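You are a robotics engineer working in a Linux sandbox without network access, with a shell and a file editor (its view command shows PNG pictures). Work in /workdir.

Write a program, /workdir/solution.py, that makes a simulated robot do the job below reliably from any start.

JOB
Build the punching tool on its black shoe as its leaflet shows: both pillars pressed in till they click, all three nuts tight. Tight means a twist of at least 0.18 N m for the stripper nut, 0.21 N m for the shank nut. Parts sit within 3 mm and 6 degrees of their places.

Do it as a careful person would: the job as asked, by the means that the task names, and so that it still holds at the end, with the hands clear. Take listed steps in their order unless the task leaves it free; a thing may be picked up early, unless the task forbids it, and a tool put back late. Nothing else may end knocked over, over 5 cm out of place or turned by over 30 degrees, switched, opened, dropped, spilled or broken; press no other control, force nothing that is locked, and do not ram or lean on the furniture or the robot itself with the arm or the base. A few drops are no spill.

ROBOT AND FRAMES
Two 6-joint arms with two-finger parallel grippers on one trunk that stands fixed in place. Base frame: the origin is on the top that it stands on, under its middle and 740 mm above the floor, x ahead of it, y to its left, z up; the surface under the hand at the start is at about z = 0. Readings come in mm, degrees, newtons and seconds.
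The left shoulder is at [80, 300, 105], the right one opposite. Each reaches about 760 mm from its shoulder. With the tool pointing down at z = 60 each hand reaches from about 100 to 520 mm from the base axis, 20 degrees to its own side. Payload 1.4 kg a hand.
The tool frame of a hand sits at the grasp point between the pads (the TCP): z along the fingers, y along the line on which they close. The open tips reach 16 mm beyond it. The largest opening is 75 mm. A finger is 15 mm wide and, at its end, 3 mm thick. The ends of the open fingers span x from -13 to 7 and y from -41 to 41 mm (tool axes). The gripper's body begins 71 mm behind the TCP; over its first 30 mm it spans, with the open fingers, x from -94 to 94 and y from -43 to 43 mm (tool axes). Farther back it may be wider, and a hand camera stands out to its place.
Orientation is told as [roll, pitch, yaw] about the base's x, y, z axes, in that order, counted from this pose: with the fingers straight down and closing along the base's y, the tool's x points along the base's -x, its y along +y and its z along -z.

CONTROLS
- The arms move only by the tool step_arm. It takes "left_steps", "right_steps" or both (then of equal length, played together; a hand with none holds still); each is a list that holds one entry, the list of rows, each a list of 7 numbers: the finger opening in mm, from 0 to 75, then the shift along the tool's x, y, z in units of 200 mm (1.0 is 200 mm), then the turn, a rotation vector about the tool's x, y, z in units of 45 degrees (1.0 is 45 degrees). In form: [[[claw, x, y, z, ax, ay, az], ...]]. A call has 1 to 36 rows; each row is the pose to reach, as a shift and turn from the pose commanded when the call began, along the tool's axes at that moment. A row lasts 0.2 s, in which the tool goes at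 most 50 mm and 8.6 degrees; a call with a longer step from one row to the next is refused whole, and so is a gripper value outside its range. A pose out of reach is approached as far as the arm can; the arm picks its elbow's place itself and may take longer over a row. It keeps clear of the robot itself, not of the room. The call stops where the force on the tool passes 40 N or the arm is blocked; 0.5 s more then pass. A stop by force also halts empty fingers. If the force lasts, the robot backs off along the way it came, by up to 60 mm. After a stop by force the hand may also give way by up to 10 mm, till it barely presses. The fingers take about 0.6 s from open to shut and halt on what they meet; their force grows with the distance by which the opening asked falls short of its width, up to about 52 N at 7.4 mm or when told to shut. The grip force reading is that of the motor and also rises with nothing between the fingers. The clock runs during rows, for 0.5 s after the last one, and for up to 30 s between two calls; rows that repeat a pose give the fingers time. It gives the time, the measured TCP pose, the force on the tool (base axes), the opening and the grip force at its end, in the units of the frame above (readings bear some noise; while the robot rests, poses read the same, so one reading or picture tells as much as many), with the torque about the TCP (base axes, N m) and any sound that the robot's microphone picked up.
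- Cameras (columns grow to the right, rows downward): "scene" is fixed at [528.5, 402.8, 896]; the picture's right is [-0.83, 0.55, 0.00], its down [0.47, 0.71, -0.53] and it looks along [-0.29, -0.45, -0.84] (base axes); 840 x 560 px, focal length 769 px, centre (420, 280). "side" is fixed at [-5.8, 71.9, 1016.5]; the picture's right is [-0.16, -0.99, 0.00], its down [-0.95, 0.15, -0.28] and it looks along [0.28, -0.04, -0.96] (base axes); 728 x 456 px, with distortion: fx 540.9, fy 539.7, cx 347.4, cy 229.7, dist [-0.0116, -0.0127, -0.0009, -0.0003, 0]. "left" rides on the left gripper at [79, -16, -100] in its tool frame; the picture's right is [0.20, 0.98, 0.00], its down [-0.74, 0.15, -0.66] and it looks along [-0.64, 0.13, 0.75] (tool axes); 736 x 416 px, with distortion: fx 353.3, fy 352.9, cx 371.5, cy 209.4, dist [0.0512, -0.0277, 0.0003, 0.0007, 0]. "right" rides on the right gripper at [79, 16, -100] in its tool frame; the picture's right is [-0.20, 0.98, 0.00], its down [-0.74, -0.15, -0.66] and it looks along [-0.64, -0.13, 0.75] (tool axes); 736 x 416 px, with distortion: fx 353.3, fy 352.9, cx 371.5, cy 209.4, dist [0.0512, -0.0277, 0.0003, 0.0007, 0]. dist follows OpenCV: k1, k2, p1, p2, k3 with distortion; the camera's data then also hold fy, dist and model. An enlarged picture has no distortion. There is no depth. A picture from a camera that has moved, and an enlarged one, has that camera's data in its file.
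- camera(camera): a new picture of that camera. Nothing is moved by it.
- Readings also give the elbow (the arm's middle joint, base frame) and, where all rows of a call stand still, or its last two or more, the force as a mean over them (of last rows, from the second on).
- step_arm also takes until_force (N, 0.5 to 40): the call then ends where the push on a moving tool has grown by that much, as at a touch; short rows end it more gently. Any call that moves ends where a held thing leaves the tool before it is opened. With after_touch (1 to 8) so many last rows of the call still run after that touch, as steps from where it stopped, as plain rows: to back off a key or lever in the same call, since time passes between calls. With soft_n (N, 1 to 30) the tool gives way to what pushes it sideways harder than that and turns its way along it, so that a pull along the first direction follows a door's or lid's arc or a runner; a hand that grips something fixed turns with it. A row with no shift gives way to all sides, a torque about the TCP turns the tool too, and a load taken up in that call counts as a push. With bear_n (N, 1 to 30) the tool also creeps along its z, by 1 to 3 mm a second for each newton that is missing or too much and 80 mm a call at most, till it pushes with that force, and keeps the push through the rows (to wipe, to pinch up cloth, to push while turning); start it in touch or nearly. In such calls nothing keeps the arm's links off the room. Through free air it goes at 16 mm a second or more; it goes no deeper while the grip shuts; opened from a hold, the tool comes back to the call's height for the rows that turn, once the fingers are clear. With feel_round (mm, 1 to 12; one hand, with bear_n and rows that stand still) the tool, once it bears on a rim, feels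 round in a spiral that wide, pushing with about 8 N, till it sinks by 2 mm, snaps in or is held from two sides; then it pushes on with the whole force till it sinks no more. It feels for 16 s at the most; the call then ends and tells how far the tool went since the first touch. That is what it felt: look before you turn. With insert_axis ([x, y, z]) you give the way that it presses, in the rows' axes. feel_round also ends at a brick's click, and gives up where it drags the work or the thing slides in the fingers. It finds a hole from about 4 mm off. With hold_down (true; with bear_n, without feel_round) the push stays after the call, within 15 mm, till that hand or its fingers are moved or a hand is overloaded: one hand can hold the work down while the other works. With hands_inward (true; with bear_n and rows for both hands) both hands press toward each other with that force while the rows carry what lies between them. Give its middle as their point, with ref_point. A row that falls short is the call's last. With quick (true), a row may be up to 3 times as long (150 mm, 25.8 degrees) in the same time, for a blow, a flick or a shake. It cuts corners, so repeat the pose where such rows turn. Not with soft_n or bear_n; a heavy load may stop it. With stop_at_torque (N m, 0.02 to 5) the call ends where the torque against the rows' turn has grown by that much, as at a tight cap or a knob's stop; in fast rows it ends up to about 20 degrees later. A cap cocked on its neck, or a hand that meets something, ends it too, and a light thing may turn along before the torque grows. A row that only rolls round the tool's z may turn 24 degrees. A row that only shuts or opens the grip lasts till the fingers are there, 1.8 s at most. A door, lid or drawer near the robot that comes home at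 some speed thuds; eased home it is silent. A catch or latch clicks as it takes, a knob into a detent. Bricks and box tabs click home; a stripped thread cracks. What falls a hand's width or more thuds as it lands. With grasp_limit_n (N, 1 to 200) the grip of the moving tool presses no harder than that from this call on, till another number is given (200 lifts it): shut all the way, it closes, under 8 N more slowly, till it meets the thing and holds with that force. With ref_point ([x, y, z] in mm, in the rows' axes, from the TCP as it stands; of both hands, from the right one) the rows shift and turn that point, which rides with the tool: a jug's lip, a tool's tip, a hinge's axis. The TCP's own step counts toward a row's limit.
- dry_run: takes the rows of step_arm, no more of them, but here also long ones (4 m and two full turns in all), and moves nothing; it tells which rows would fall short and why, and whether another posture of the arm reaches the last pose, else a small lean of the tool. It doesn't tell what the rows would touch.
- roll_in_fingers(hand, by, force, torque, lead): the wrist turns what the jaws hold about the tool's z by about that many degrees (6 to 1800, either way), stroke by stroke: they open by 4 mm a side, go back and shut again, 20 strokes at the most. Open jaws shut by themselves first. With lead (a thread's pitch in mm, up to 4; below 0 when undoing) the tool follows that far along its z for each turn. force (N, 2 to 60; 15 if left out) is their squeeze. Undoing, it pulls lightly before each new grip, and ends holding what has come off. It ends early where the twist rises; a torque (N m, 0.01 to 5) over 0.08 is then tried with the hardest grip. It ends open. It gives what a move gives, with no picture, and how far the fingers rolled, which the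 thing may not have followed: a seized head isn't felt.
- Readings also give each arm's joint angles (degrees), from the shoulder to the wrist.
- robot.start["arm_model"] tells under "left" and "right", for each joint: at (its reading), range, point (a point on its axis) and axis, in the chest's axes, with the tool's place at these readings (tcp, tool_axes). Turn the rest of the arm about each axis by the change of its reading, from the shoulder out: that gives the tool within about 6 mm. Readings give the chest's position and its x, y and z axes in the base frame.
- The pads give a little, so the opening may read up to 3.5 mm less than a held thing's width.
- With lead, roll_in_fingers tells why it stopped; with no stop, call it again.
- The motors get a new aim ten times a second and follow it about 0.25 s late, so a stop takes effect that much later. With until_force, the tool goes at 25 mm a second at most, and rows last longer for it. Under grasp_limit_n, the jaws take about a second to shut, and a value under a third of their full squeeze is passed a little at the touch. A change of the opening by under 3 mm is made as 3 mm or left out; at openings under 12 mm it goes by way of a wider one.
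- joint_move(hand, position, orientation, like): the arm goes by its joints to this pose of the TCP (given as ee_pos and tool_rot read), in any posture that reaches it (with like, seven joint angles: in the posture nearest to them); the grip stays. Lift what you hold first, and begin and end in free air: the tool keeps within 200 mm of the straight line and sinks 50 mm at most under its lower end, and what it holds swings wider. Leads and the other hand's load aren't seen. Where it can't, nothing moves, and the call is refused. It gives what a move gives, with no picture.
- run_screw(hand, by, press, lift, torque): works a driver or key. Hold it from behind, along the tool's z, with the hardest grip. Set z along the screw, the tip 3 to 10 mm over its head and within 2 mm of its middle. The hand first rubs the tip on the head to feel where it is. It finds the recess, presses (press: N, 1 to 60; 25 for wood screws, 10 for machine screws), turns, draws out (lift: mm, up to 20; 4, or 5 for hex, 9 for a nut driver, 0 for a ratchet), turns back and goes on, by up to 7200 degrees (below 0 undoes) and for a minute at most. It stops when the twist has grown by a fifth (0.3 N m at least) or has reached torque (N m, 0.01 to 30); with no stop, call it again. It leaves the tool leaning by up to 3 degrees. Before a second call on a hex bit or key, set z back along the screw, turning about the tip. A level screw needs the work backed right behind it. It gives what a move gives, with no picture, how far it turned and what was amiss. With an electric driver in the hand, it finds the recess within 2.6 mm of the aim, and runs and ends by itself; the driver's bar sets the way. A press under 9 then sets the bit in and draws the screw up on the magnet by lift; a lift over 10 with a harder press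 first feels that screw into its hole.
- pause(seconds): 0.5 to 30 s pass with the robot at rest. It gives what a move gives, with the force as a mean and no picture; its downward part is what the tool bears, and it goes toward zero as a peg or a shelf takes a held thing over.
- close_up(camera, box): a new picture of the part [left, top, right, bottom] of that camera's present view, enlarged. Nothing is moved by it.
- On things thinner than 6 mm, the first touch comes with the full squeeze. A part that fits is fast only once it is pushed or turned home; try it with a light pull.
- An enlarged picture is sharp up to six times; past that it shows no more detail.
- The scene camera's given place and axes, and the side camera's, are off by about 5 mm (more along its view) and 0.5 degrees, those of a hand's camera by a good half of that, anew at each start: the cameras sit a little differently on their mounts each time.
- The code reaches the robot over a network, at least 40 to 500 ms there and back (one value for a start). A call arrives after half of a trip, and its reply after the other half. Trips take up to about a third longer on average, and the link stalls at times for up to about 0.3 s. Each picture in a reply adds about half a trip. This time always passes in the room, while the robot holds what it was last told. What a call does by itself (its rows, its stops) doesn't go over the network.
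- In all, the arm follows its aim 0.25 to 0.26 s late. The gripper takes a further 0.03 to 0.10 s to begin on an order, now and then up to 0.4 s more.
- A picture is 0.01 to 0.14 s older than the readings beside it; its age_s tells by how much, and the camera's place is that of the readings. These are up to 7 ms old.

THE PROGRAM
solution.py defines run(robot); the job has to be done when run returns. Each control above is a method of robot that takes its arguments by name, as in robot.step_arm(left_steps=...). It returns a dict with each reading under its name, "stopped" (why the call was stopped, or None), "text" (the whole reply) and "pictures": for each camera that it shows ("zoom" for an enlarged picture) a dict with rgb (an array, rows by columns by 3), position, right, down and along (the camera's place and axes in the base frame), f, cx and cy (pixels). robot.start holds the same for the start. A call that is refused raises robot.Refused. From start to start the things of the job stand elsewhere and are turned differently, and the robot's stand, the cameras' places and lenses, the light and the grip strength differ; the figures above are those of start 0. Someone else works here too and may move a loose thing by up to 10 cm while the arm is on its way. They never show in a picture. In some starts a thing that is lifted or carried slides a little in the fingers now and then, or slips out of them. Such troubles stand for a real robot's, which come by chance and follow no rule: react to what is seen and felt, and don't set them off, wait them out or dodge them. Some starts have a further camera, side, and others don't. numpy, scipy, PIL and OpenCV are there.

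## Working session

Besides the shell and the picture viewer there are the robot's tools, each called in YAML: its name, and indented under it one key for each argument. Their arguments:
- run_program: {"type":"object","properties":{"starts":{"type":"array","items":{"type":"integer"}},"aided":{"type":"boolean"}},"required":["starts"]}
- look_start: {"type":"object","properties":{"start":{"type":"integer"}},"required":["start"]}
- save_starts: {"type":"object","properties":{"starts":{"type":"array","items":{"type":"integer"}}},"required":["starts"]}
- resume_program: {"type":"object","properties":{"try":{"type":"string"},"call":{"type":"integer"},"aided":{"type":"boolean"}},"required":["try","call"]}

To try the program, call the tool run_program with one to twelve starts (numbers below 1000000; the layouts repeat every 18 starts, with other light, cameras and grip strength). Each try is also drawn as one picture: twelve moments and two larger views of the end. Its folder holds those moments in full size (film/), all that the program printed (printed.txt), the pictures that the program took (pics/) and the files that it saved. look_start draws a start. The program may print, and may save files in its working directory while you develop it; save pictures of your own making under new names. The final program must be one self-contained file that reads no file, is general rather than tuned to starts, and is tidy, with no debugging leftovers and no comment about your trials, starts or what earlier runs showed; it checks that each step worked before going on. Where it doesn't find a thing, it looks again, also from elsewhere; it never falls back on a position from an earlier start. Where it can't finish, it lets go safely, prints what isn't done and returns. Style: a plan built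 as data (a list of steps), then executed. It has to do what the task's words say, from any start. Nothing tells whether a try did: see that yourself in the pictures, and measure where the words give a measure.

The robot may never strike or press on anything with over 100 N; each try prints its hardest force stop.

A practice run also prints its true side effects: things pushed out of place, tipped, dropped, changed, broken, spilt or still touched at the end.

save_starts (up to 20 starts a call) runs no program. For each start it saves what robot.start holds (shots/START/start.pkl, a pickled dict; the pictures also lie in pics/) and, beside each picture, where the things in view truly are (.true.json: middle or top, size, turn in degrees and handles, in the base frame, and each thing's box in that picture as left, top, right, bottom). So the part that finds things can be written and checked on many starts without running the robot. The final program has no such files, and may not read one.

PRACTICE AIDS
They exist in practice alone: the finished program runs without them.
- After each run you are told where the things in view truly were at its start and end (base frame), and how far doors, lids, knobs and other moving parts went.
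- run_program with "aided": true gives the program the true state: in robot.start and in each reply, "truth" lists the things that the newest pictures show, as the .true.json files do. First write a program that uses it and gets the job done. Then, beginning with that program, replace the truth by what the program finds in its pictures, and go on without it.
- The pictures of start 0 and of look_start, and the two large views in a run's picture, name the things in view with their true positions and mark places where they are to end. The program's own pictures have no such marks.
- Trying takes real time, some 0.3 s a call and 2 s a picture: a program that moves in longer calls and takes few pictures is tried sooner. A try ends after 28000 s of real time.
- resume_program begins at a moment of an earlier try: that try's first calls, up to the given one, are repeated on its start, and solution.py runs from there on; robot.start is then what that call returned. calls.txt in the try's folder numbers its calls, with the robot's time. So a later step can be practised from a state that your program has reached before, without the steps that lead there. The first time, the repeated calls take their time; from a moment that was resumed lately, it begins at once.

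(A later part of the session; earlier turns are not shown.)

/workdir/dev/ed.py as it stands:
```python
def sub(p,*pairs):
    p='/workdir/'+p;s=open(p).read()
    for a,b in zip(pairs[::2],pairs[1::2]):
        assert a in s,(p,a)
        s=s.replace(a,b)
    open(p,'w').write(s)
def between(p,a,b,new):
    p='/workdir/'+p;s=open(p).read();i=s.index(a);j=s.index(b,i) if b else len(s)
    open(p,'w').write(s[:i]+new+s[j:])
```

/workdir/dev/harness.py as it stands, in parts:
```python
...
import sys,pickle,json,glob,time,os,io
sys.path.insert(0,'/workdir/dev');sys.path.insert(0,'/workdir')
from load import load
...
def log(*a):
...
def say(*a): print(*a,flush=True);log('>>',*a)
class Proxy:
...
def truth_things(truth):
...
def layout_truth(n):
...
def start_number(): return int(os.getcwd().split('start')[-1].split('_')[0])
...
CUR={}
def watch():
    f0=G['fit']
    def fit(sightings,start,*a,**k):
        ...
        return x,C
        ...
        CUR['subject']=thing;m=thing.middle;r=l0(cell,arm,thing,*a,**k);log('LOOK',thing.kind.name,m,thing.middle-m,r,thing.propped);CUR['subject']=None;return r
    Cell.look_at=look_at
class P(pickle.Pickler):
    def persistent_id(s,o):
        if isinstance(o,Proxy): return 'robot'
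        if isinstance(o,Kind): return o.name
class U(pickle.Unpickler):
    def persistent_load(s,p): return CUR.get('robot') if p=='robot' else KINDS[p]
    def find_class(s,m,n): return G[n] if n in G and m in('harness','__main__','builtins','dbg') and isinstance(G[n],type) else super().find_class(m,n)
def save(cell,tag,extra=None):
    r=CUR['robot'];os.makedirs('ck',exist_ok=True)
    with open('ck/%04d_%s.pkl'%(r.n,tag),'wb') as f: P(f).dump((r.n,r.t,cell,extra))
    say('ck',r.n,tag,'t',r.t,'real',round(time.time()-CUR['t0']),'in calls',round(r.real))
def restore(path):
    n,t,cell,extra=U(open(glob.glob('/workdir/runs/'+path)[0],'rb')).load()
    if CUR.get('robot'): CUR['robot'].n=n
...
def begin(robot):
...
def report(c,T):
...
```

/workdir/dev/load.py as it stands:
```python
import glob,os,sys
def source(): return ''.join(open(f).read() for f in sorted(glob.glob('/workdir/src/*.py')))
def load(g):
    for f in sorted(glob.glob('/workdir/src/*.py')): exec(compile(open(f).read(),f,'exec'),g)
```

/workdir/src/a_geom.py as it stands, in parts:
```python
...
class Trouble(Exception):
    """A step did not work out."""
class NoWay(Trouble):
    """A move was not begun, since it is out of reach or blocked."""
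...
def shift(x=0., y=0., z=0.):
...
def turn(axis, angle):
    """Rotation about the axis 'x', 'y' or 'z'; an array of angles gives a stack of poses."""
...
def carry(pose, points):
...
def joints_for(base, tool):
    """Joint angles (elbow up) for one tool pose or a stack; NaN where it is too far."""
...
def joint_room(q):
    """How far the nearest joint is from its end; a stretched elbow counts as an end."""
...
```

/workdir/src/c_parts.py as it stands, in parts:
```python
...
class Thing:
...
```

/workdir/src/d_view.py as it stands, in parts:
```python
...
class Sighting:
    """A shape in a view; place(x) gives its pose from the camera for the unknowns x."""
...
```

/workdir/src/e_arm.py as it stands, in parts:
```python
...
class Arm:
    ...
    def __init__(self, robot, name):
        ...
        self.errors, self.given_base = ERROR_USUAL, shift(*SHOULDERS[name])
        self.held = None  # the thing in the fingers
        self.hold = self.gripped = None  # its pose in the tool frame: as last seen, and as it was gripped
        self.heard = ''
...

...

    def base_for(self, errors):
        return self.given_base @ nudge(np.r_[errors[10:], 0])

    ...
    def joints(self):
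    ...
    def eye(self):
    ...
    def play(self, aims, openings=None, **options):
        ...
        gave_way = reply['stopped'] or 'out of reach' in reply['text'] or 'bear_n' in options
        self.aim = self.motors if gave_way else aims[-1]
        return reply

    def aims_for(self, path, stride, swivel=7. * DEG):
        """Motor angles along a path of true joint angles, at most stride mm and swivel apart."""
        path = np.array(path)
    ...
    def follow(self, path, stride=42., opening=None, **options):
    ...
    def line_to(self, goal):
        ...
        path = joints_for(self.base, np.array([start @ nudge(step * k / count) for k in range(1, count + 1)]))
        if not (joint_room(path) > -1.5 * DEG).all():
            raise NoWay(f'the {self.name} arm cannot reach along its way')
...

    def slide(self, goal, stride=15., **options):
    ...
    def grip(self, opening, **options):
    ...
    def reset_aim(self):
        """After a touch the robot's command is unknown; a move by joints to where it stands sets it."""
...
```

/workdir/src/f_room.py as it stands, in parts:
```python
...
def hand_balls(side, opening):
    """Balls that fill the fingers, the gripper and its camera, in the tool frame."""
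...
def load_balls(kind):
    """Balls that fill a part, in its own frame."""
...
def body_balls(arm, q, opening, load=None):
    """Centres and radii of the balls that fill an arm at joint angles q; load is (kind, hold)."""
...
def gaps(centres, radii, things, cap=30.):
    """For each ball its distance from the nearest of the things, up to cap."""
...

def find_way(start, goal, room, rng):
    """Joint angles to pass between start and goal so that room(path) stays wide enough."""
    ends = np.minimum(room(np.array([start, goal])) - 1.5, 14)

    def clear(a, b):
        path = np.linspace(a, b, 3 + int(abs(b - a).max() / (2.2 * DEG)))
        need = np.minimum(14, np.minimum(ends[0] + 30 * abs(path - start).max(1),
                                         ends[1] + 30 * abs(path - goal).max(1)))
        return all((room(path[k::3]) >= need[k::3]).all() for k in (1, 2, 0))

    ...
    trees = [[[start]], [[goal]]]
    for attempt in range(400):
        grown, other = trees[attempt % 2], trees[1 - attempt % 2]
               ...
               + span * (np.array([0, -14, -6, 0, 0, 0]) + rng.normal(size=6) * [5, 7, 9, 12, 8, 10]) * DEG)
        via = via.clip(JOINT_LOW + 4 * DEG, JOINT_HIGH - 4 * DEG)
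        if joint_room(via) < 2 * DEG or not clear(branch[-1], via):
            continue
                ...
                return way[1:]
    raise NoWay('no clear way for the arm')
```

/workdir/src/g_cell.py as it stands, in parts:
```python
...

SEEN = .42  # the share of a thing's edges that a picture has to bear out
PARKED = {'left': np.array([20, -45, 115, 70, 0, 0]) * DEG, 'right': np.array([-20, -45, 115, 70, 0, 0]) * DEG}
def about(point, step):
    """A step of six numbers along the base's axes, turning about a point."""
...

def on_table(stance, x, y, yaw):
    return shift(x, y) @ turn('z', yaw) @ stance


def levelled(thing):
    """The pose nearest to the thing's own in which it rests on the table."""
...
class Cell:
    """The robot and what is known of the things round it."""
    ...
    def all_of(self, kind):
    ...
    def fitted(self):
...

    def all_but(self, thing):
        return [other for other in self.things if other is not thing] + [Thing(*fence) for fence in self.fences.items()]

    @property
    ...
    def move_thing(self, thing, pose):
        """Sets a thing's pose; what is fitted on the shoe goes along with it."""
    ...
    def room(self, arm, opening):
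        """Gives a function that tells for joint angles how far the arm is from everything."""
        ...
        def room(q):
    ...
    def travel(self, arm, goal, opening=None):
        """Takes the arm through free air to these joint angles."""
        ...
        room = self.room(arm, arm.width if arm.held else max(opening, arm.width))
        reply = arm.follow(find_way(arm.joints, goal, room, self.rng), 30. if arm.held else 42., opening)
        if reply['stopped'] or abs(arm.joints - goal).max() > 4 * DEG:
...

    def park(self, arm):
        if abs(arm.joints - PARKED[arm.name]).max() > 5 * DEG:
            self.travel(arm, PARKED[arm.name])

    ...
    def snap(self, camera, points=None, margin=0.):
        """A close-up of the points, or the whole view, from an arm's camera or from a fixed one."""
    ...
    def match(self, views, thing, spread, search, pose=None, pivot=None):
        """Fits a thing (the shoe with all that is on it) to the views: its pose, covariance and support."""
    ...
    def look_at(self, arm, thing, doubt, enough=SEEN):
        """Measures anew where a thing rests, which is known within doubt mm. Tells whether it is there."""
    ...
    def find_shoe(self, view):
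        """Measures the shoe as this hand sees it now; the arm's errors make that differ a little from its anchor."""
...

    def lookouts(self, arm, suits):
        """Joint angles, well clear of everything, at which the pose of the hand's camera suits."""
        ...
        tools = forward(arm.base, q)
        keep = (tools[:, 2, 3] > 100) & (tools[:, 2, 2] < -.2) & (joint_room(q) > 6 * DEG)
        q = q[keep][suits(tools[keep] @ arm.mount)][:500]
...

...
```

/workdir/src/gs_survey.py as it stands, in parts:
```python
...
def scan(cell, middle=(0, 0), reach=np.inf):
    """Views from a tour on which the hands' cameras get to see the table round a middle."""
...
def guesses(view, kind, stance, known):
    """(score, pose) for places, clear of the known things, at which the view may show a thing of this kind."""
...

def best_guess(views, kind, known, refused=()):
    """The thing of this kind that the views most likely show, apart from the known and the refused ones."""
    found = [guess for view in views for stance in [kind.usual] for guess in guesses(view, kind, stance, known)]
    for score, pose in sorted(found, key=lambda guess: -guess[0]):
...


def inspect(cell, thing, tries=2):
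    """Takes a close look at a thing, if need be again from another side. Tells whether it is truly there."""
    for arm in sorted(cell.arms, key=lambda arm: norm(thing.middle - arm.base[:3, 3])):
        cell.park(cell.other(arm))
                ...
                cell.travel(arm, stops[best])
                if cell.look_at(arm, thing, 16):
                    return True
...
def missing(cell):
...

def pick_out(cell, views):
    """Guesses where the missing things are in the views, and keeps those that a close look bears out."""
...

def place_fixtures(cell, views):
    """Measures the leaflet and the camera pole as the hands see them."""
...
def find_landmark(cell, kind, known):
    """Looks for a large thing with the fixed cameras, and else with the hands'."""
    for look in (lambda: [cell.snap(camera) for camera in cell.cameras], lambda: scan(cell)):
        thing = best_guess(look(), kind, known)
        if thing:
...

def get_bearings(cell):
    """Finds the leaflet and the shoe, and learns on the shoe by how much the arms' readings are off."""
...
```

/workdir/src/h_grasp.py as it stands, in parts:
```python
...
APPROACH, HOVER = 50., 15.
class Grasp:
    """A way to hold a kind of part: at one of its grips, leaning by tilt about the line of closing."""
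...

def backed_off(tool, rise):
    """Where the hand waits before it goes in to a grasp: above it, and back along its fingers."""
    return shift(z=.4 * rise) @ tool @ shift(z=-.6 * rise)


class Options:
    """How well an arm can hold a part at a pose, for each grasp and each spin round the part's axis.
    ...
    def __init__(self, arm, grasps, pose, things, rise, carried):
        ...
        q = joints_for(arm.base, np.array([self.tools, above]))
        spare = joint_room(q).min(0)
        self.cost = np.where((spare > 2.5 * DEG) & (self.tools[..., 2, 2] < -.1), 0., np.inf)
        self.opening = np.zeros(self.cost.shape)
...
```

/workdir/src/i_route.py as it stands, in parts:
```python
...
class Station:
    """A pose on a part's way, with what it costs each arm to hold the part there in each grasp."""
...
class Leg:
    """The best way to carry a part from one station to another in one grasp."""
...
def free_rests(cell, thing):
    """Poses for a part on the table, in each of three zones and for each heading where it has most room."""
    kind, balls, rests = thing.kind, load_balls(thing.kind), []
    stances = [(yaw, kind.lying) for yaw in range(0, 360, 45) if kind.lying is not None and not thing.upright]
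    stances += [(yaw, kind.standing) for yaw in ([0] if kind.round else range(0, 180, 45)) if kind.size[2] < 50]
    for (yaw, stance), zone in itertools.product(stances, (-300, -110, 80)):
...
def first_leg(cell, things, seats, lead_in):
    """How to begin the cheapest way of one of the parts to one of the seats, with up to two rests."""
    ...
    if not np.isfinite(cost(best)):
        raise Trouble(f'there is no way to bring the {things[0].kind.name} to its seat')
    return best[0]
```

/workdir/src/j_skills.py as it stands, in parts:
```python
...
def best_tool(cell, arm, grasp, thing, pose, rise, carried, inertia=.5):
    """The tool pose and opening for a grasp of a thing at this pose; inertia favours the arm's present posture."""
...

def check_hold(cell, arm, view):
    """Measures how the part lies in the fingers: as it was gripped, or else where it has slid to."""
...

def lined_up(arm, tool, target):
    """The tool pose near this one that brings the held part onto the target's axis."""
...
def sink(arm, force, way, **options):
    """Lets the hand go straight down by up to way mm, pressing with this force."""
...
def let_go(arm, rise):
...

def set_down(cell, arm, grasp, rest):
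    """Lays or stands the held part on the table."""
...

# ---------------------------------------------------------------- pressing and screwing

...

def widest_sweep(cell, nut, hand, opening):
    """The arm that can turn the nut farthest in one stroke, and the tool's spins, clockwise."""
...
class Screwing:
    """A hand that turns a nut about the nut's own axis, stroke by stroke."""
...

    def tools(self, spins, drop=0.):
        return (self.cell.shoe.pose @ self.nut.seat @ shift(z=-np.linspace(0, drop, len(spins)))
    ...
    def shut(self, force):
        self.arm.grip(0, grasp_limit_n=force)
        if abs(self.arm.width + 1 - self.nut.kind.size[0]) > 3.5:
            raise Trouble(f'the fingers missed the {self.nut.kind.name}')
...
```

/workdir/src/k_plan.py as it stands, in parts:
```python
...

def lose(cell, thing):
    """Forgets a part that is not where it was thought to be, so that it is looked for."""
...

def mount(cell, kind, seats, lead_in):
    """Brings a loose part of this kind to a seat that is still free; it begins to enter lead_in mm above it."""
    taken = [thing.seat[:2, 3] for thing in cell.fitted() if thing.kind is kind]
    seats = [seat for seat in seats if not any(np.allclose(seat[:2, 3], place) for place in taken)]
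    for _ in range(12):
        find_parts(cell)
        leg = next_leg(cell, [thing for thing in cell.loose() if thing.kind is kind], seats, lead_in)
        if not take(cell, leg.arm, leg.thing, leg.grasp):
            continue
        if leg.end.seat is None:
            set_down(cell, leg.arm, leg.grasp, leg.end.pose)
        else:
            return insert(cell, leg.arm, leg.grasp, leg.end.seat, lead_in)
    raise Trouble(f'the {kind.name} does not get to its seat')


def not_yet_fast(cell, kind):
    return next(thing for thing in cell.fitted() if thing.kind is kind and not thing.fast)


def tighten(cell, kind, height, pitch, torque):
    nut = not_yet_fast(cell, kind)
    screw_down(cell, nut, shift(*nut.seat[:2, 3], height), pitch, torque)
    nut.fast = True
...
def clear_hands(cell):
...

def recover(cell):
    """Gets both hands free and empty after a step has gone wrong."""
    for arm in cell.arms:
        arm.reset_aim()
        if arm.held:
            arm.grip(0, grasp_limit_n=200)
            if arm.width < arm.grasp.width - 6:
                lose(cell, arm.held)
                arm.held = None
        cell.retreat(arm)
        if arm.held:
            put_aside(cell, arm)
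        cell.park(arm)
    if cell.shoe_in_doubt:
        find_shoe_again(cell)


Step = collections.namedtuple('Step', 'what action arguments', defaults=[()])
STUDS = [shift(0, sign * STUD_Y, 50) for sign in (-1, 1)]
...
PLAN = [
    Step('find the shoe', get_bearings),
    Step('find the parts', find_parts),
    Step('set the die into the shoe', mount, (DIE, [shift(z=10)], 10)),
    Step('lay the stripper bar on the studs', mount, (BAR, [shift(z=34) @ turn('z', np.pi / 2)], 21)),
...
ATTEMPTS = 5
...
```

```bash
cd /workdir; python - <<'EOF'
import sys;sys.path.insert(0,'/workdir/dev')
from ed import *
# arm
sub('src/e_arm.py',"""        self.held = None  # the thing in the fingers
""","""        self.held = self.grasp = None  # the thing in the fingers, and the way it is held
""","""        self.aim = self.motors if gave_way else aims[-1]
        return reply
""","""        self.aim = self.motors if gave_way else aims[-1]
        if self.held and self.width < self.grasp.width - 7:
            raise Trouble(f'the {self.held.kind.name} has slipped out of the fingers')
        return reply
""")
# room
sub('src/f_room.py',"""    def clear(a, b):
        path = np.linspace(a, b, 3 + int(abs(b - a).max() / (2.2 * DEG)))
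        need = np.minimum(14, np.minimum(ends[0] + 30 * abs(path - start).max(1),
                                         ends[1] + 30 * abs(path - goal).max(1)))
""","""    def clear(a, b):
        path = np.linspace(a, b, 3 + int(abs(b - a).max() / (2.2 * DEG)))
        need = np.minimum(margin, np.minimum(ends[0] + 2 * margin * abs(path - start).max(1),
                                             ends[1] + 2 * margin * abs(path - goal).max(1)))
""",'''def find_way(start, goal, room, rng):
    """Joint angles to pass between start and goal so that room(path) stays wide enough."""
    ends = np.minimum(room(np.array([start, goal])) - 1.5, 14)
''','''def find_way(start, goal, room, rng, margin=14.):
    """Joint angles to pass between start and goal so that room(path) keeps a margin, save near the ends."""
    ends = room(np.array([start, goal])) - 1.5
''',"for attempt in range(400):","for attempt in range(250):","""    raise NoWay('no clear way for the arm')""","""    if margin > 10:
        return find_way(start, goal, room, rng, margin / 2)
    raise NoWay('no clear way for the arm')""")
# cell
sub('src/g_cell.py',"""    def all_but(self, thing):
        return [other for other in self.things if other is not thing] + [Thing(*fence) for fence in self.fences.items()]
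""","""    def loose(self):
        return [thing for thing in self.things if thing.kind.grips and thing.seat is None]

    def all_but(self, thing):
        fences = [Thing(kind, pose) for kind, pose in self.fences.items()]
        return [other for other in self.things if other is not thing] + fences

    def lose(self, thing):
        \"\"\"Forgets a part that is not where it was thought to be, so that it is looked for.\"\"\"
        self.things.remove(thing)
        self.last_seen = thing.middle
""","""    def park(self, arm):
""","""    def retreat(self, arm):
        \"\"\"Draws the hand straight out from between things.\"\"\"
        with contextlib.suppress(NoWay):
            for _ in range(5):
                if self.room(arm, arm.width)(arm.joints[None])[0] < 10 and arm.tool[2, 3] < 200:
                    arm.slide(shift(z=20) @ arm.tool if arm.held else backed_off(arm.tool, 25), 10)

    def park(self, arm):
""","""    def lookouts(self, arm, suits):""",'''    def check_seat(self, arm, thing, lead_in):
        """Tells whether a part is seen on its seat or stuck above it; a stuck one counts as loose again."""
        view = self.snap(arm, np.vstack([self.shoe.corners, thing.corners]), 6)
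        self.find_shoe(view)
        fits = [self.match([view], thing, [.7, .7, 2, .015, .015, .015], 0, shift(z=rise) @ thing.pose)
                for rise in range(0, lead_in + 6, 4)]
        rises = [pose[2, 3] - thing.pose[2, 3] for pose, _, _ in fits]
        best = np.argmax([support - .15 * (rise > 3.5) for (_, _, support), rise in zip(fits, rises)])
        pose, _, support = fits[best]
        if support > SEEN and rises[best] > 3.5:
            thing.pose, thing.seat, thing.propped = pose, None, True
        return support > SEEN

    def lookouts(self, arm, suits):''')
between('src/h_grasp.py','def backed_off','class Options','')
sub('src/g_cell.py','def on_table(','''def backed_off(tool, rise):
    """Where the hand waits before it goes in to a grasp: above it, and back along its fingers."""
    return shift(z=.4 * rise) @ tool @ shift(z=-.6 * rise)


def on_table(''')
# survey
sub('src/gs_survey.py','''def inspect(cell, thing, tries=2):
    """Takes a close look at a thing, if need be again from another side. Tells whether it is truly there."""
''','''def inspect(cell, thing, look=None, tries=2):
    """Takes a close look at a thing, if need be again from another side. Tells whether it is truly there."""
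''',"if cell.look_at(arm, thing, 16):","if look(arm) if look else cell.look_at(arm, thing, 16, SURE):",
"for stance in [kind.usual] for guess in guesses(view, kind, stance, known)]","for stance in stances for guess in guesses(view, kind, stance, known)]",
"def best_guess(views, kind, known, refused=()):","def best_guess(views, kind, stances, known, refused=()):",
"thing = best_guess(look(), kind, known)","thing = best_guess(look(), kind, kind.stances, known)")
between('src/gs_survey.py','def pick_out','def place_fixtures','''def pick_out(cell, views, upset):
    """Guesses where the missing things are, also upset ones, and keeps those that a close look bears out."""
    refused = []
    for _ in range(3):
        new = []
        for kind in missing(cell):
            if kind is PUNCH and cell.all_of(RACK) and not any(other.kind is PUNCH for other in refused):
                thing = Thing(PUNCH, cell.all_of(RACK)[0].pose @ PUNCH.standing)
            else:
                known = cell.things + [Thing(BACKDROP, cell.fences[BACKDROP])]
                thing = best_guess(views, kind, kind.stances if upset else [kind.usual], known, refused)
            if thing:
                new.append(thing)
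                cell.things.append(thing)
        for thing in sorted(new, key=lambda thing: thing.middle[1]):
            if not inspect(cell, thing):
                cell.things.remove(thing)
                refused.append(thing)


def find_parts(cell):
    """Looks for whatever is missing: near where it was last seen, then all over the table."""
    first = cell.last_seen is None
    for attempt in range(3):
        if missing(cell):
            cell.fences[UNSEEN] = np.eye(4)
            views = scan(cell) if first or attempt else scan(cell, cell.last_seen[:2], 150)
            if first:
                place_fixtures(cell, views)
            pick_out(cell, views, upset=attempt or not first)
    cell.fences.pop(UNSEEN, None)
    if missing(cell):
        raise Trouble(f'the {missing(cell)[0].name} is not found')
    edge = min(thing.middle[1] for thing in cell.things) - 150
    cell.fences[SIDE_FENCE] = shift(y=min(cell.fences[SIDE_FENCE][1, 3], edge))


''')
sub('src/gs_survey.py','def get_bearings(','''def find_shoe_again(cell):
    """Looks for a shoe that is no longer where it was."""
    shoe = cell.shoe
    if not inspect(cell, shoe):
        found = find_landmark(cell, SHOE, [thing for thing in cell.all_but(shoe) if thing.seat is None
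                                           and thing.kind not in cell.fences]).pose
        cell.move_thing(shoe, found if found[:3, 0] @ shoe.pose[:3, 0] > 0 else found @ turn('z', np.pi))
        if not inspect(cell, shoe):
            raise Trouble('the shoe is not found')
    cell.anchor, cell.shoe_in_doubt = levelled(shoe), False


def get_bearings(''')
sub('src/g_cell.py',"SEEN = .42  # the share of a thing's edges that a picture has to bear out","SEEN, SURE = .42, .54  # the share of its edges that a picture has to bear out for a known thing, and for a new one")
# route
sub('src/i_route.py',"""    stances = [(yaw, kind.lying) for yaw in range(0, 360, 45) if kind.lying is not None and not thing.upright]
""","""    lies = kind.lying is not None and (kind.size[2] > 50 or not thing.upright)
    stances = [(yaw, kind.lying) for yaw in range(0, 360, 45) if lies]
""","        raise Trouble(f'there is no way to bring","        raise NoWay(f'there is no way to bring")
open('/workdir/src/i_route.py','a').write('''

def next_leg(cell, things, seats, lead_in):
    """The next carry towards a seat; a neighbour that leans on one of the parts or hems them in goes first."""
    def gap(other):
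        balls = load_balls(other.kind)
        return gaps(carry(other.pose, balls[:, :3]), balls[:, 3], things, 60.).min()

    neighbours = sorted((other for other in cell.loose() if other not in things and gap(other) < 60), key=gap)
    if not any(other.propped and gap(other) < 3 for other in neighbours):
        with contextlib.suppress(NoWay):
            return first_leg(cell, things, seats, lead_in)
    for other in neighbours:
        start = Station(cell, other, levelled(other))
        legs = [Leg(cell, other, start, Station(cell, other, pose)) for pose in free_rests(cell, other)]
        if any(np.isfinite(leg.cost) for leg in legs):
            return min(legs, key=lambda leg: leg.cost)
    return first_leg(cell, things, seats, lead_in)
''')
between('src/j_skills.py','def check_hold','def lined_up','''def check_hold(arm, view):
    """Measures how the part lies in the fingers: as it was gripped, or else where it has slid to."""
    thing, hold = arm.held, arm.gripped
    middle = hold[:3, :3] @ thing.kind.middle + hold[:3, 3]
    sighting = Sighting(view, thing.kind.shape, (), lambda x: inv(arm.mount) @ about(middle, x) @ hold)
    x, _ = fit([sighting], np.zeros(6), [2, 1, .7, .008, .008, .015], 4)
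    support = sighting.support
    slid, _ = fit([sighting], np.zeros(6), [8, 1, 8, .008, .15, .015], 16, WIDE)
    if sighting.support > support + .15:
        x, support, arm.gripped = slid, sighting.support, about(middle, slid) @ hold
        arm.grasp = copy.copy(arm.grasp)
        arm.grasp.hand = inv(arm.gripped)
    if support < .4:
        raise Trouble(f'the {thing.kind.name} is not seen in the fingers')
    arm.hold = about(middle, x) @ hold
    thing.pose = arm.tool @ arm.hold


def take(cell, arm, thing, grasp):
    """Picks a part up. Tells False, with the hand empty, if it was not quite where it was expected."""
    cell.park(cell.other(arm))
    tool, opening = best_tool(cell, arm, grasp, thing, levelled(thing), APPROACH, False)
    cell.travel(arm, joints_for(arm.base, backed_off(tool, APPROACH)), opening)
    expected = thing.middle
    if not cell.look_at(arm, thing, 12):
        if not inspect(cell, thing):
            cell.lose(thing)
        return False
    if norm(thing.middle - expected) > 8:
        return False
    fingers = carry(tool, hand_balls(arm.name, round(opening))[:, :3])
    for other in cell.loose() + cell.all_of(RACK):
        if other is not thing and gaps(fingers, 0., [other]).min() < 14:
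            cell.look_at(arm, other, 6, SURE)
    tool, opening = best_tool(cell, arm, grasp, thing, levelled(thing), APPROACH, False, inertia=20)
    tool = thing.pose @ inv(levelled(thing)) @ tool
    way = joints_for(arm.base, np.array([backed_off(tool, rise) for rise in (42, 30, 20, 10, 0)]))
    if not abs(way[0] - arm.joints).max() < 12 * DEG or np.isnan(way).any():
        return False
    if arm.follow(way, 10, opening)['stopped']:
        raise Trouble(f'the hand met something on its way to the {thing.kind.name}')
    arm.grip(0, grasp_limit_n=200)
    if abs(arm.width + 1 - grasp.width) > 3.5:
        raise Trouble(f'the fingers missed the {thing.kind.name}')
    thing.pose, thing.propped = tool @ inv(grasp.hand), False
    arm.held, arm.grasp = thing, grasp
    arm.hold = arm.gripped = inv(arm.tool) @ thing.pose
    arm.slide(shift(z=APPROACH - 8) @ arm.tool)
    check_hold(arm, cell.snap(arm, thing.corners, 8))
    return True


''')
between('src/j_skills.py','def set_down','# ---------------------------------------------------------------- pressing','''def set_down(cell, arm, rest):
    """Lays or stands the held part on the table."""
    thing = arm.held
    tool = lined_up(arm, best_tool(cell, arm, arm.grasp, thing, rest, 30, True)[0], rest)
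    cell.travel(arm, joints_for(arm.base, shift(z=30) @ tool))
    with contextlib.suppress(Trouble):
        check_hold(arm, cell.snap(arm, thing.corners, 8))
    arm.slide(shift(z=5) @ lined_up(arm, tool, rest), 10)
    sink(arm, 3, 6)
    let_go(arm, APPROACH)
    thing.pose = rest
    if not cell.look_at(arm, thing, 12) and not inspect(cell, thing):
        cell.lose(thing)


def put_aside(cell, arm):
    """Sets the held part down wherever that is easiest."""
    rests = free_rests(cell, arm.held)
    costs = [Options(arm, [arm.grasp], rest, cell.all_but(arm.held), 30, True).best[0] for rest in rests]
    if not np.isfinite(costs).any():
        raise Trouble(f'there is no place to put the {arm.held.kind.name} down')
    set_down(cell, arm, rests[np.argmin(costs)])


def insert(cell, arm, seat, lead_in):
    """Sets the held part on its seat, which it begins to enter lead_in mm higher."""
    thing, shoe = arm.held, cell.shoe
    tool = best_tool(cell, arm, arm.grasp, thing, shoe.pose @ seat, lead_in + HOVER, True)[0]

    def over(rise):
        return lined_up(arm, tool, shoe.pose @ shift(z=rise) @ seat)

    def height():
        return (inv(shoe.pose @ seat) @ thing.pose)[2, 3]

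    cell.travel(arm, joints_for(arm.base, over(lead_in + HOVER)))
    for _ in range(3):
        for rise in (HOVER - 6, 3):
            view = cell.snap(arm, np.vstack([shoe.corners, thing.corners]), 6)
            check_hold(arm, view)
            cell.find_shoe(view)
            arm.slide(over(lead_in + rise), 5)
        for force in (4, 6, 8):
            sink(arm, force, height(), grasp_limit_n=200 if force < 5 else 14)
            if height() < thing.kind.drop + min(4, lead_in / 2):
                let_go(arm, APPROACH)
                thing.seat, thing.pose = seat, shoe.pose @ seat
                return
        arm.reset_aim()
        arm.grip(0, grasp_limit_n=200)
        arm.slide(shift(z=lead_in + HOVER - height()) @ arm.tool, 8)
    raise Trouble(f'the {thing.kind.name} does not go onto its seat')


''')
between('src/k_plan.py','def lose(','def not_yet_fast','''def mount(cell, kind, seats, lead_in):
    """Brings a loose part of this kind to a seat that is still free; it begins to enter lead_in mm above it."""
    taken = [thing.seat[:2, 3] for thing in cell.fitted() if thing.kind is kind]
    seats = [seat for seat in seats if not any(np.allclose(seat[:2, 3], place) for place in taken)]
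    for _ in range(10):
        find_parts(cell)
        leg = next_leg(cell, [thing for thing in cell.loose() if thing.kind is kind], seats, lead_in)
        arm, thing = leg.arm, leg.thing
        if not take(cell, arm, thing, leg.grasp):
            continue
        if leg.end.seat is None:
            set_down(cell, arm, leg.end.pose)
            continue
        insert(cell, arm, leg.end.seat, lead_in)
        look = functools.partial(cell.check_seat, thing=thing, lead_in=lead_in)
        if not look(arm) and not inspect(cell, thing, look, tries=3):
            cell.lose(thing)
        elif thing.seat is not None:
            return
    raise Trouble(f'the {kind.name} does not get to its seat')


''')
between('src/k_plan.py','def recover(','Step = ','''def recover(cell):
    """Gets both hands free and empty after a step has gone wrong."""
    for arm in cell.arms:
        arm.reset_aim()
        if arm.held and arm.width < arm.grasp.width - 7:
            cell.lose(arm.held)
            arm.held = None
        if not arm.held and 3 < arm.width < 65 and arm.opening < 3:
            arm.grip(arm.width + 10)
        cell.retreat(arm)
        if arm.held:
            put_aside(cell, arm)
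    clear_hands(cell)
    if cell.shoe_in_doubt:
        find_shoe_again(cell)


''')
sub('dev/harness.py',"    Cell.look_at=look_at\n","""    Cell.look_at=look_at
    c0=Cell.check_seat
    def check_seat(cell,arm,thing,lead_in):
        CUR['subject']=thing;r=c0(cell,arm,thing,lead_in);log('SEAT',thing.kind.name,r,thing.seat is not None);CUR['subject']=None;return r
    Cell.check_seat=check_seat
    n0=G['next_leg']
    def next_leg(*a):
        t=time.time();l=n0(*a);log('LEG',l.thing.kind.name,l.arm.name,'tilt',round(l.grasp.tilt/DEG),'cost',round(l.cost,1),'seat' if l.end.seat is not None else l.end.pose[:3,3],'%.0fs'%(time.time()-t));return l
    G['next_leg']=next_leg
    m0=Cell.settle
    def settle(*a):
        m=CUR.get('mute');CUR['mute']=True;r=m0(*a);CUR['mute']=m;log('   settle',round(r[0],2));return r
    Cell.settle=settle
""")
open('/workdir/dev/harness.py','a').write('''
import traceback
def drive(robot,ck=None,first=0,last=99):
    robot=begin(robot);CUR['keep']=True
    if ck: cell,first=restore(ck)
    else: cell=Cell(robot)
    notes=[]
    for k,step in list(enumerate(PLAN))[first:last]:
        log('STEP',k,step.what)
        for attempt in range(ATTEMPTS):
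            try:
                if attempt: G['recover'](cell)
                step.action(cell,*step.arguments);break
            except (Trouble,robot.Refused) as e:
                say('!',k,robot.n,str(e)[:100],'/'.join(f.name for f in traceback.extract_tb(e.__traceback__)[1:5]))
                os.makedirs('ck',exist_ok=True)
                with open('ck/%04d_trouble.pkl'%robot.n,'wb') as f: P(f).dump((robot.n,robot.t,cell,k))
        else:
            say('GAVE UP at',k,step.what)
            with contextlib.suppress(Trouble,robot.Refused): G['recover'](cell)
            return cell
        os.makedirs('ck',exist_ok=True)
        with open('ck/%04d_s%02d.pkl'%(robot.n,k+1),'wb') as f: P(f).dump((robot.n,robot.t,cell,k+1))
        log('ck',robot.n,k+1,'t',robot.t,'real',round(time.time()-CUR['t0']))
        if k==1: log(report(cell,truth_things(layout_truth(start_number()))))
    say('DONE t',robot.t,'real',round(time.time()-CUR['t0']));return cell
''')
EOF
cat > solution.py <<'EOF'
import sys;sys.path.insert(0,'/workdir/dev')
from harness import *
def run(robot): drive(robot)
EOF
cat > dev/t14.py <<'EOF'
from harness import *
c,_=restore(sys.argv[1]);c.fences.pop(UNSEEN,None);c.last_seen=None
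for step in PLAN:
    if step.action is mount:
        kind,seats,lead=step.arguments;t0=time.time()
        taken=[t.seat[:2,3] for t in c.fitted() if t.kind is kind];seats=[s for s in seats if not any(np.allclose(s[:2,3],p) for p in taken)];o=[]
        for _ in range(5):
            try: l=next_leg(c,[t for t in c.loose() if t.kind is kind],seats,lead)
            except Trouble as e: o.append(str(e));break
            o.append('%s %s %d c%.1f'%(l.thing.kind.name[-6:],l.arm.name[0],l.grasp.tilt/DEG,l.cost));l.thing.pose=l.end.pose;l.thing.propped=False
            if l.end.seat is not None: l.thing.seat=l.end.seat;break
        print(' > '.join(o),'%.0fs'%(time.time()-t0),end=' | ')
    if step.action is tighten:
        nut=not_yet_fast(c,step.arguments[0]);nut.fast=True
        try: h=Screwing(c,nut,nut.seat,1);print('sweep',h.arm.name[0],int(np.ptp(h.spins)/DEG),end=' | ')
        except Trouble as e: print(e,end=' | ')
        nut.seat=shift(*nut.seat[:2,3],step.arguments[1]);nut.pose=c.shoe.pose@nut.seat
print()
EOF
cd dev; export OMP_NUM_THREADS=1; python t14.py '026_start27/ck/*found*' & python t14.py '026_start34/ck/*found*' > /tmp/o; wait; cat /tmp/o
```

```text
die l 0 c5.1 1s | er bar r 7 c2.5 0s | er nut r 14 c2.0 1s | sweep r 240 | er nut r 14 c2.2 1s | sweep r 240 | pillar r 75 c6.4 1s | pillar l -90 c2.0 > pillar l 67 c5.5 4s | spring r 29 c2.5 1s | spring l 22 c3.0 0s |  plate r 0 c3.4 0s | punch l 14 c3.8 0s | nk nut r 55 c6.6 0s | sweep r 239 | 
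die l 0 c4.1 1s | er bar r -7 c3.3 0s | er nut r 14 c1.9 1s | sweep r 234 | er nut r 14 c2.2 0s | sweep r 105 | pillar l 67 c6.9 1s | pillar l -90 c1.5 > pillar r 67 c5.3 4s | spring l 29 c2.5 1s | spring r 29 c2.7 0s |  plate l -14 c4.9 0s | punch l 29 c3.7 0s | nk nut r -105 c4.6 > nk nut l 65 c5.3 7s | no hand can turn the shank nut | 
```

```bash
cd /workdir/dev; cat > t15.py <<'EOF'
from harness import *
c,_=restore('026_start34/ck/*found*');c.fences.pop(UNSEEN,None)
hand=shift(z=27)@TOOL_DOWN;spins=np.arange(360,0,-20)*DEG
for arm in c.arms:
    tools=c.shoe.pose@shift(z=91)@turn('z',spins)@hand
    q=joints_for(arm.base,np.array([shift(z=-8)@tools,shift(z=4)@tools]));print(np.degrees(joint_room(q)).astype(int));print(np.degrees(q[1,::2]).astype(int).T)
    ce,ra=body_balls(arm,q[1],47);print(gaps(ce,ra,c.all_but(None)).min(1).astype(int))
EOF
OMP_NUM_THREADS=1 python t15.py
```

```text
[[-61 -40 -18   2   4   1  -2  -6 -12 -57 -13  -7  -2   1   4   4 -17 -38]
 [-61 -40 -18   2   1  -1  -6 -13 -57 -57 -57 -14  -6  -2   1   4 -17 -39]]
[[                 -47                  -43                  -41                  -42                  -45                  -49                  -52                  -53                  -51]
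 [                  26                   29                   36                   47 -9223372036854775808 -9223372036854775808                   48                   37                   29]
 [                  73                   69                   56                   37 -9223372036854775808 -9223372036854775808                   36                   56                   68]
 [                  80                   81                   86                   94 -9223372036854775808 -9223372036854775808                   94                   86                   81]
 [                   1                    1                    1                    1                    1                    1                    1                    1                    1]
 [                 179                 -136                  -94                  -55                  -18                   17                   54                   93                  135]]
[30 30 30 30 30 30 30 30 30 30 30 30 30 30 30 30 30 30]
[[  8   6   4   2   1   1   2   4   6   8  10  -8 -30 -52 -49 -26  -5  10]
 [  5   3   1   0  -1  -1   0   1   3   5   7  -8 -30 -52 -49 -26  -5   7]]
[[  51   49   45   41   39   38   41   46   50]
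 [  29   37   41   39   32   25   19   18   22]
 [  68   55   48   51   62   74   82   84   78]
 [  82   86   89   88   84   80   77   77   79]
 [   0    0    0    0    0    0    0    0    0]
 [ -82  -44   -7   28   65  105  148 -167 -123]]
[30 30 30 30 30 30 30 30 30 30 30 30 30 30 30 30 30 30]/workdir/dev/t15.py:6: RuntimeWarning: invalid value encountered in cast
  q=joints_for(arm.base,np.array([shift(z=-8)@tools,shift(z=4)@tools]));print(np.degrees(joint_room(q)).astype(int));print(np.degrees(q[1,::2]).astype(int).T)
```

```bash
cd /workdir; python - <<'EOF'
import sys;sys.path.insert(0,'/workdir/dev')
from ed import *
sub('src/e_arm.py',"""    def base_for(self, errors):""","""    def spare(self, q):
        \"\"\"How far from its ends the arm is at these true joint angles, and at the motor angles for them.\"\"\"
        return np.minimum(joint_room(q) + 2 * DEG, joint_room(q - self.errors[:6]))

    def base_for(self, errors):""","(joint_room(path) > -1.5 * DEG)","(self.spare(path) > -1.5 * DEG)")
sub('src/f_room.py','''def find_way(start, goal, room, rng, margin=14.):
    """Joint angles to pass between start and goal so that room(path) keeps a margin, save near the ends."""
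''','''def find_way(arm, goal, room, rng, margin=14.):
    """Joint angles to pass on the way to a goal so that room(path) keeps a margin, save near the ends."""
    start = arm.joints
''',"via = via.clip(JOINT_LOW + 4 * DEG, JOINT_HIGH - 4 * DEG)","via = via.clip(JOINT_LOW + 6 * DEG, JOINT_HIGH - 6 * DEG)",
"if joint_room(via) < 2 * DEG","if arm.spare(via) < 2 * DEG","return find_way(start, goal","return find_way(arm, goal")
sub('src/g_cell.py',"find_way(arm.joints, goal","find_way(arm, goal","(joint_room(q) > 6 * DEG)","(arm.spare(q) > 4 * DEG)")
sub('src/h_grasp.py',"spare = joint_room(q).min(0)","spare = arm.spare(q).min(0)","(spare > 2.5 * DEG)","(spare > 2 * DEG)")
between('src/j_skills.py','def widest_sweep','    def tools(','''def widest_sweep(cell, nut, opening):
    """The arm and the lean of its hand that turn the nut farthest in one stroke, and the spins, clockwise."""
    spins, ways = np.arange(360, -360, -5) * DEG, []
    for arm, tilt in itertools.product(cell.arms, np.array([0, -10, 10, -20, 20]) * DEG):
        hand = Grasp(nut.kind, nut.kind.knurl + 5, 0, 5, tilt).hand
        tools = nut.pose @ turn('z', spins) @ hand
        q = joints_for(arm.base, np.array([shift(z=-8) @ tools, shift(z=4) @ tools, shift(z=HOVER) @ tools]))
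        free = (arm.spare(q) > [[2 * DEG], [2 * DEG], [0]]).all(0)
        if free.any():
            centres, radii = body_balls(arm, q[1, free], opening)
            free[free] = gaps(centres, radii, cell.all_but(nut)).min(1) > 2
        runs = np.split(np.arange(len(spins)), np.flatnonzero(np.diff(free)) + 1)
        ways += [(np.ptp(spins[run]) - 3 * abs(tilt), arm, hand, spins[run])
                 for run in runs if free[run[0]] and len(run) > 12]
    if not ways:
        raise NoWay(f'no hand can turn the {nut.kind.name}')
    return max(ways, key=lambda way: way[0])[1:]


class Screwing:
    """A hand that turns a nut about the nut's own axis, stroke by stroke."""

    def __init__(self, cell, nut, seat, pitch):
        self.cell, self.nut, self.seat, self.pitch = cell, nut, seat, pitch
        self.wide = nut.kind.size[0] + 16
        self.arm, self.hand, self.spins = widest_sweep(cell, nut, self.wide)

''')
sub('src/j_skills.py',"abs(self.arm.width + 1 - self.nut.kind.size[0]) > 3.5","abs(self.arm.width + 2 - self.nut.kind.size[0]) > 3.5")
sub('dev/t14.py',"int(np.ptp(h.spins)/DEG),","int(np.ptp(h.spins)/DEG),round(h.hand[0,2],2),")
EOF
cd dev; export OMP_NUM_THREADS=1; python t14.py '026_start32/ck/*trouble*' & python t14.py '026_start34/ck/*found*' > /tmp/o; wait; cat /tmp/o; python t14.py '025_start18/ck/*found*' & python t14.py '025_start22/ck/*found*' > /tmp/o; wait; cat /tmp/o
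```

```text
die r 0 c3.9 1s | er bar r 0 c3.0 0s | er nut r 7 c2.0 1s | sweep r 239 0.0 | er nut r 14 c3.2 1s | sweep r 240 0.0 | pillar l 67 c5.9 1s | die l 7 c4.4 1s | er bar r -7 c3.3 0s | er nut r 14 c1.9 1s | sweep r 240 0.0 | er nut r 14 c2.1 0s | sweep r 240 0.0 | pillar l 67 c6.8 1s | pillar l -90 c1.6 > pillar r 67 c5.4 5s | spring l 29 c2.6 1s | spring r 29 c2.7 0s |  plate r 7 c3.8 0s | punch l 29 c3.9 0s | nk nut r -105 c4.6 > nk nut l 65 c5.3 8s | sweep r 210 0.17 | 
nk nut r -90 c2.3 > there is no way to bring the die to its seat 7s | er bar r 0 c2.6 0s | er nut r 14 c2.0 1s | sweep l 240 0.0 | er nut r 14 c3.3 0s | sweep r 240 0.0 | pillar r 67 c5.5 1s | pillar r 67 c10.6 4s | spring r 29 c2.7 1s | spring r 22 c3.9 0s |  plate r -7 c3.7 0s | punch l 37 c4.3 0s | nk nut r -80 c1.5 > nk nut l 70 c4.9 7s | sweep r 225 0.17 | 
there is no way to bring the die to its seat 0s | er bar r 7 c2.2 0s | er nut r 14 c2.1 1s | sweep r 244 0.0 | er nut r 14 c2.5 0s | sweep r 245 0.0 | pillar r 67 c5.3 1s | pillar r 67 c9.9 4s | spring r 29 c2.5 1s | there is no way to bring the spring to its seat 1s |  plate r 7 c2.3 0s | punch r 22 c4.0 0s | nk nut r -85 c2.0 > nk nut r 70 c5.5 7s | sweep r 239 0.0 | Traceback (most recent call last):
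  File "/workdir/dev/t14.py", line 8, in <module>
    try: l=next_leg(c,[t for t in c.loose() if t.kind is kind],seats,lead)
           ~~~~~~~~^^^^^^^^^^^^^^^^^^^^^^^^^^^^^^^^^^^^^^^^^^^^^^^^^^^^^^^
  File "/workdir/src/i_route.py", line 74, in next_leg
    return first_leg(cell, things, seats, lead_in)
  File "/workdir/src/i_route.py", line 46, in first_leg
    ends = [Station(cell, things[0], cell.shoe.pose @ seat, lead_in + HOVER, True, seat) for seat in seats]
                          ~~~~~~^^^
IndexError: list index out of range
```

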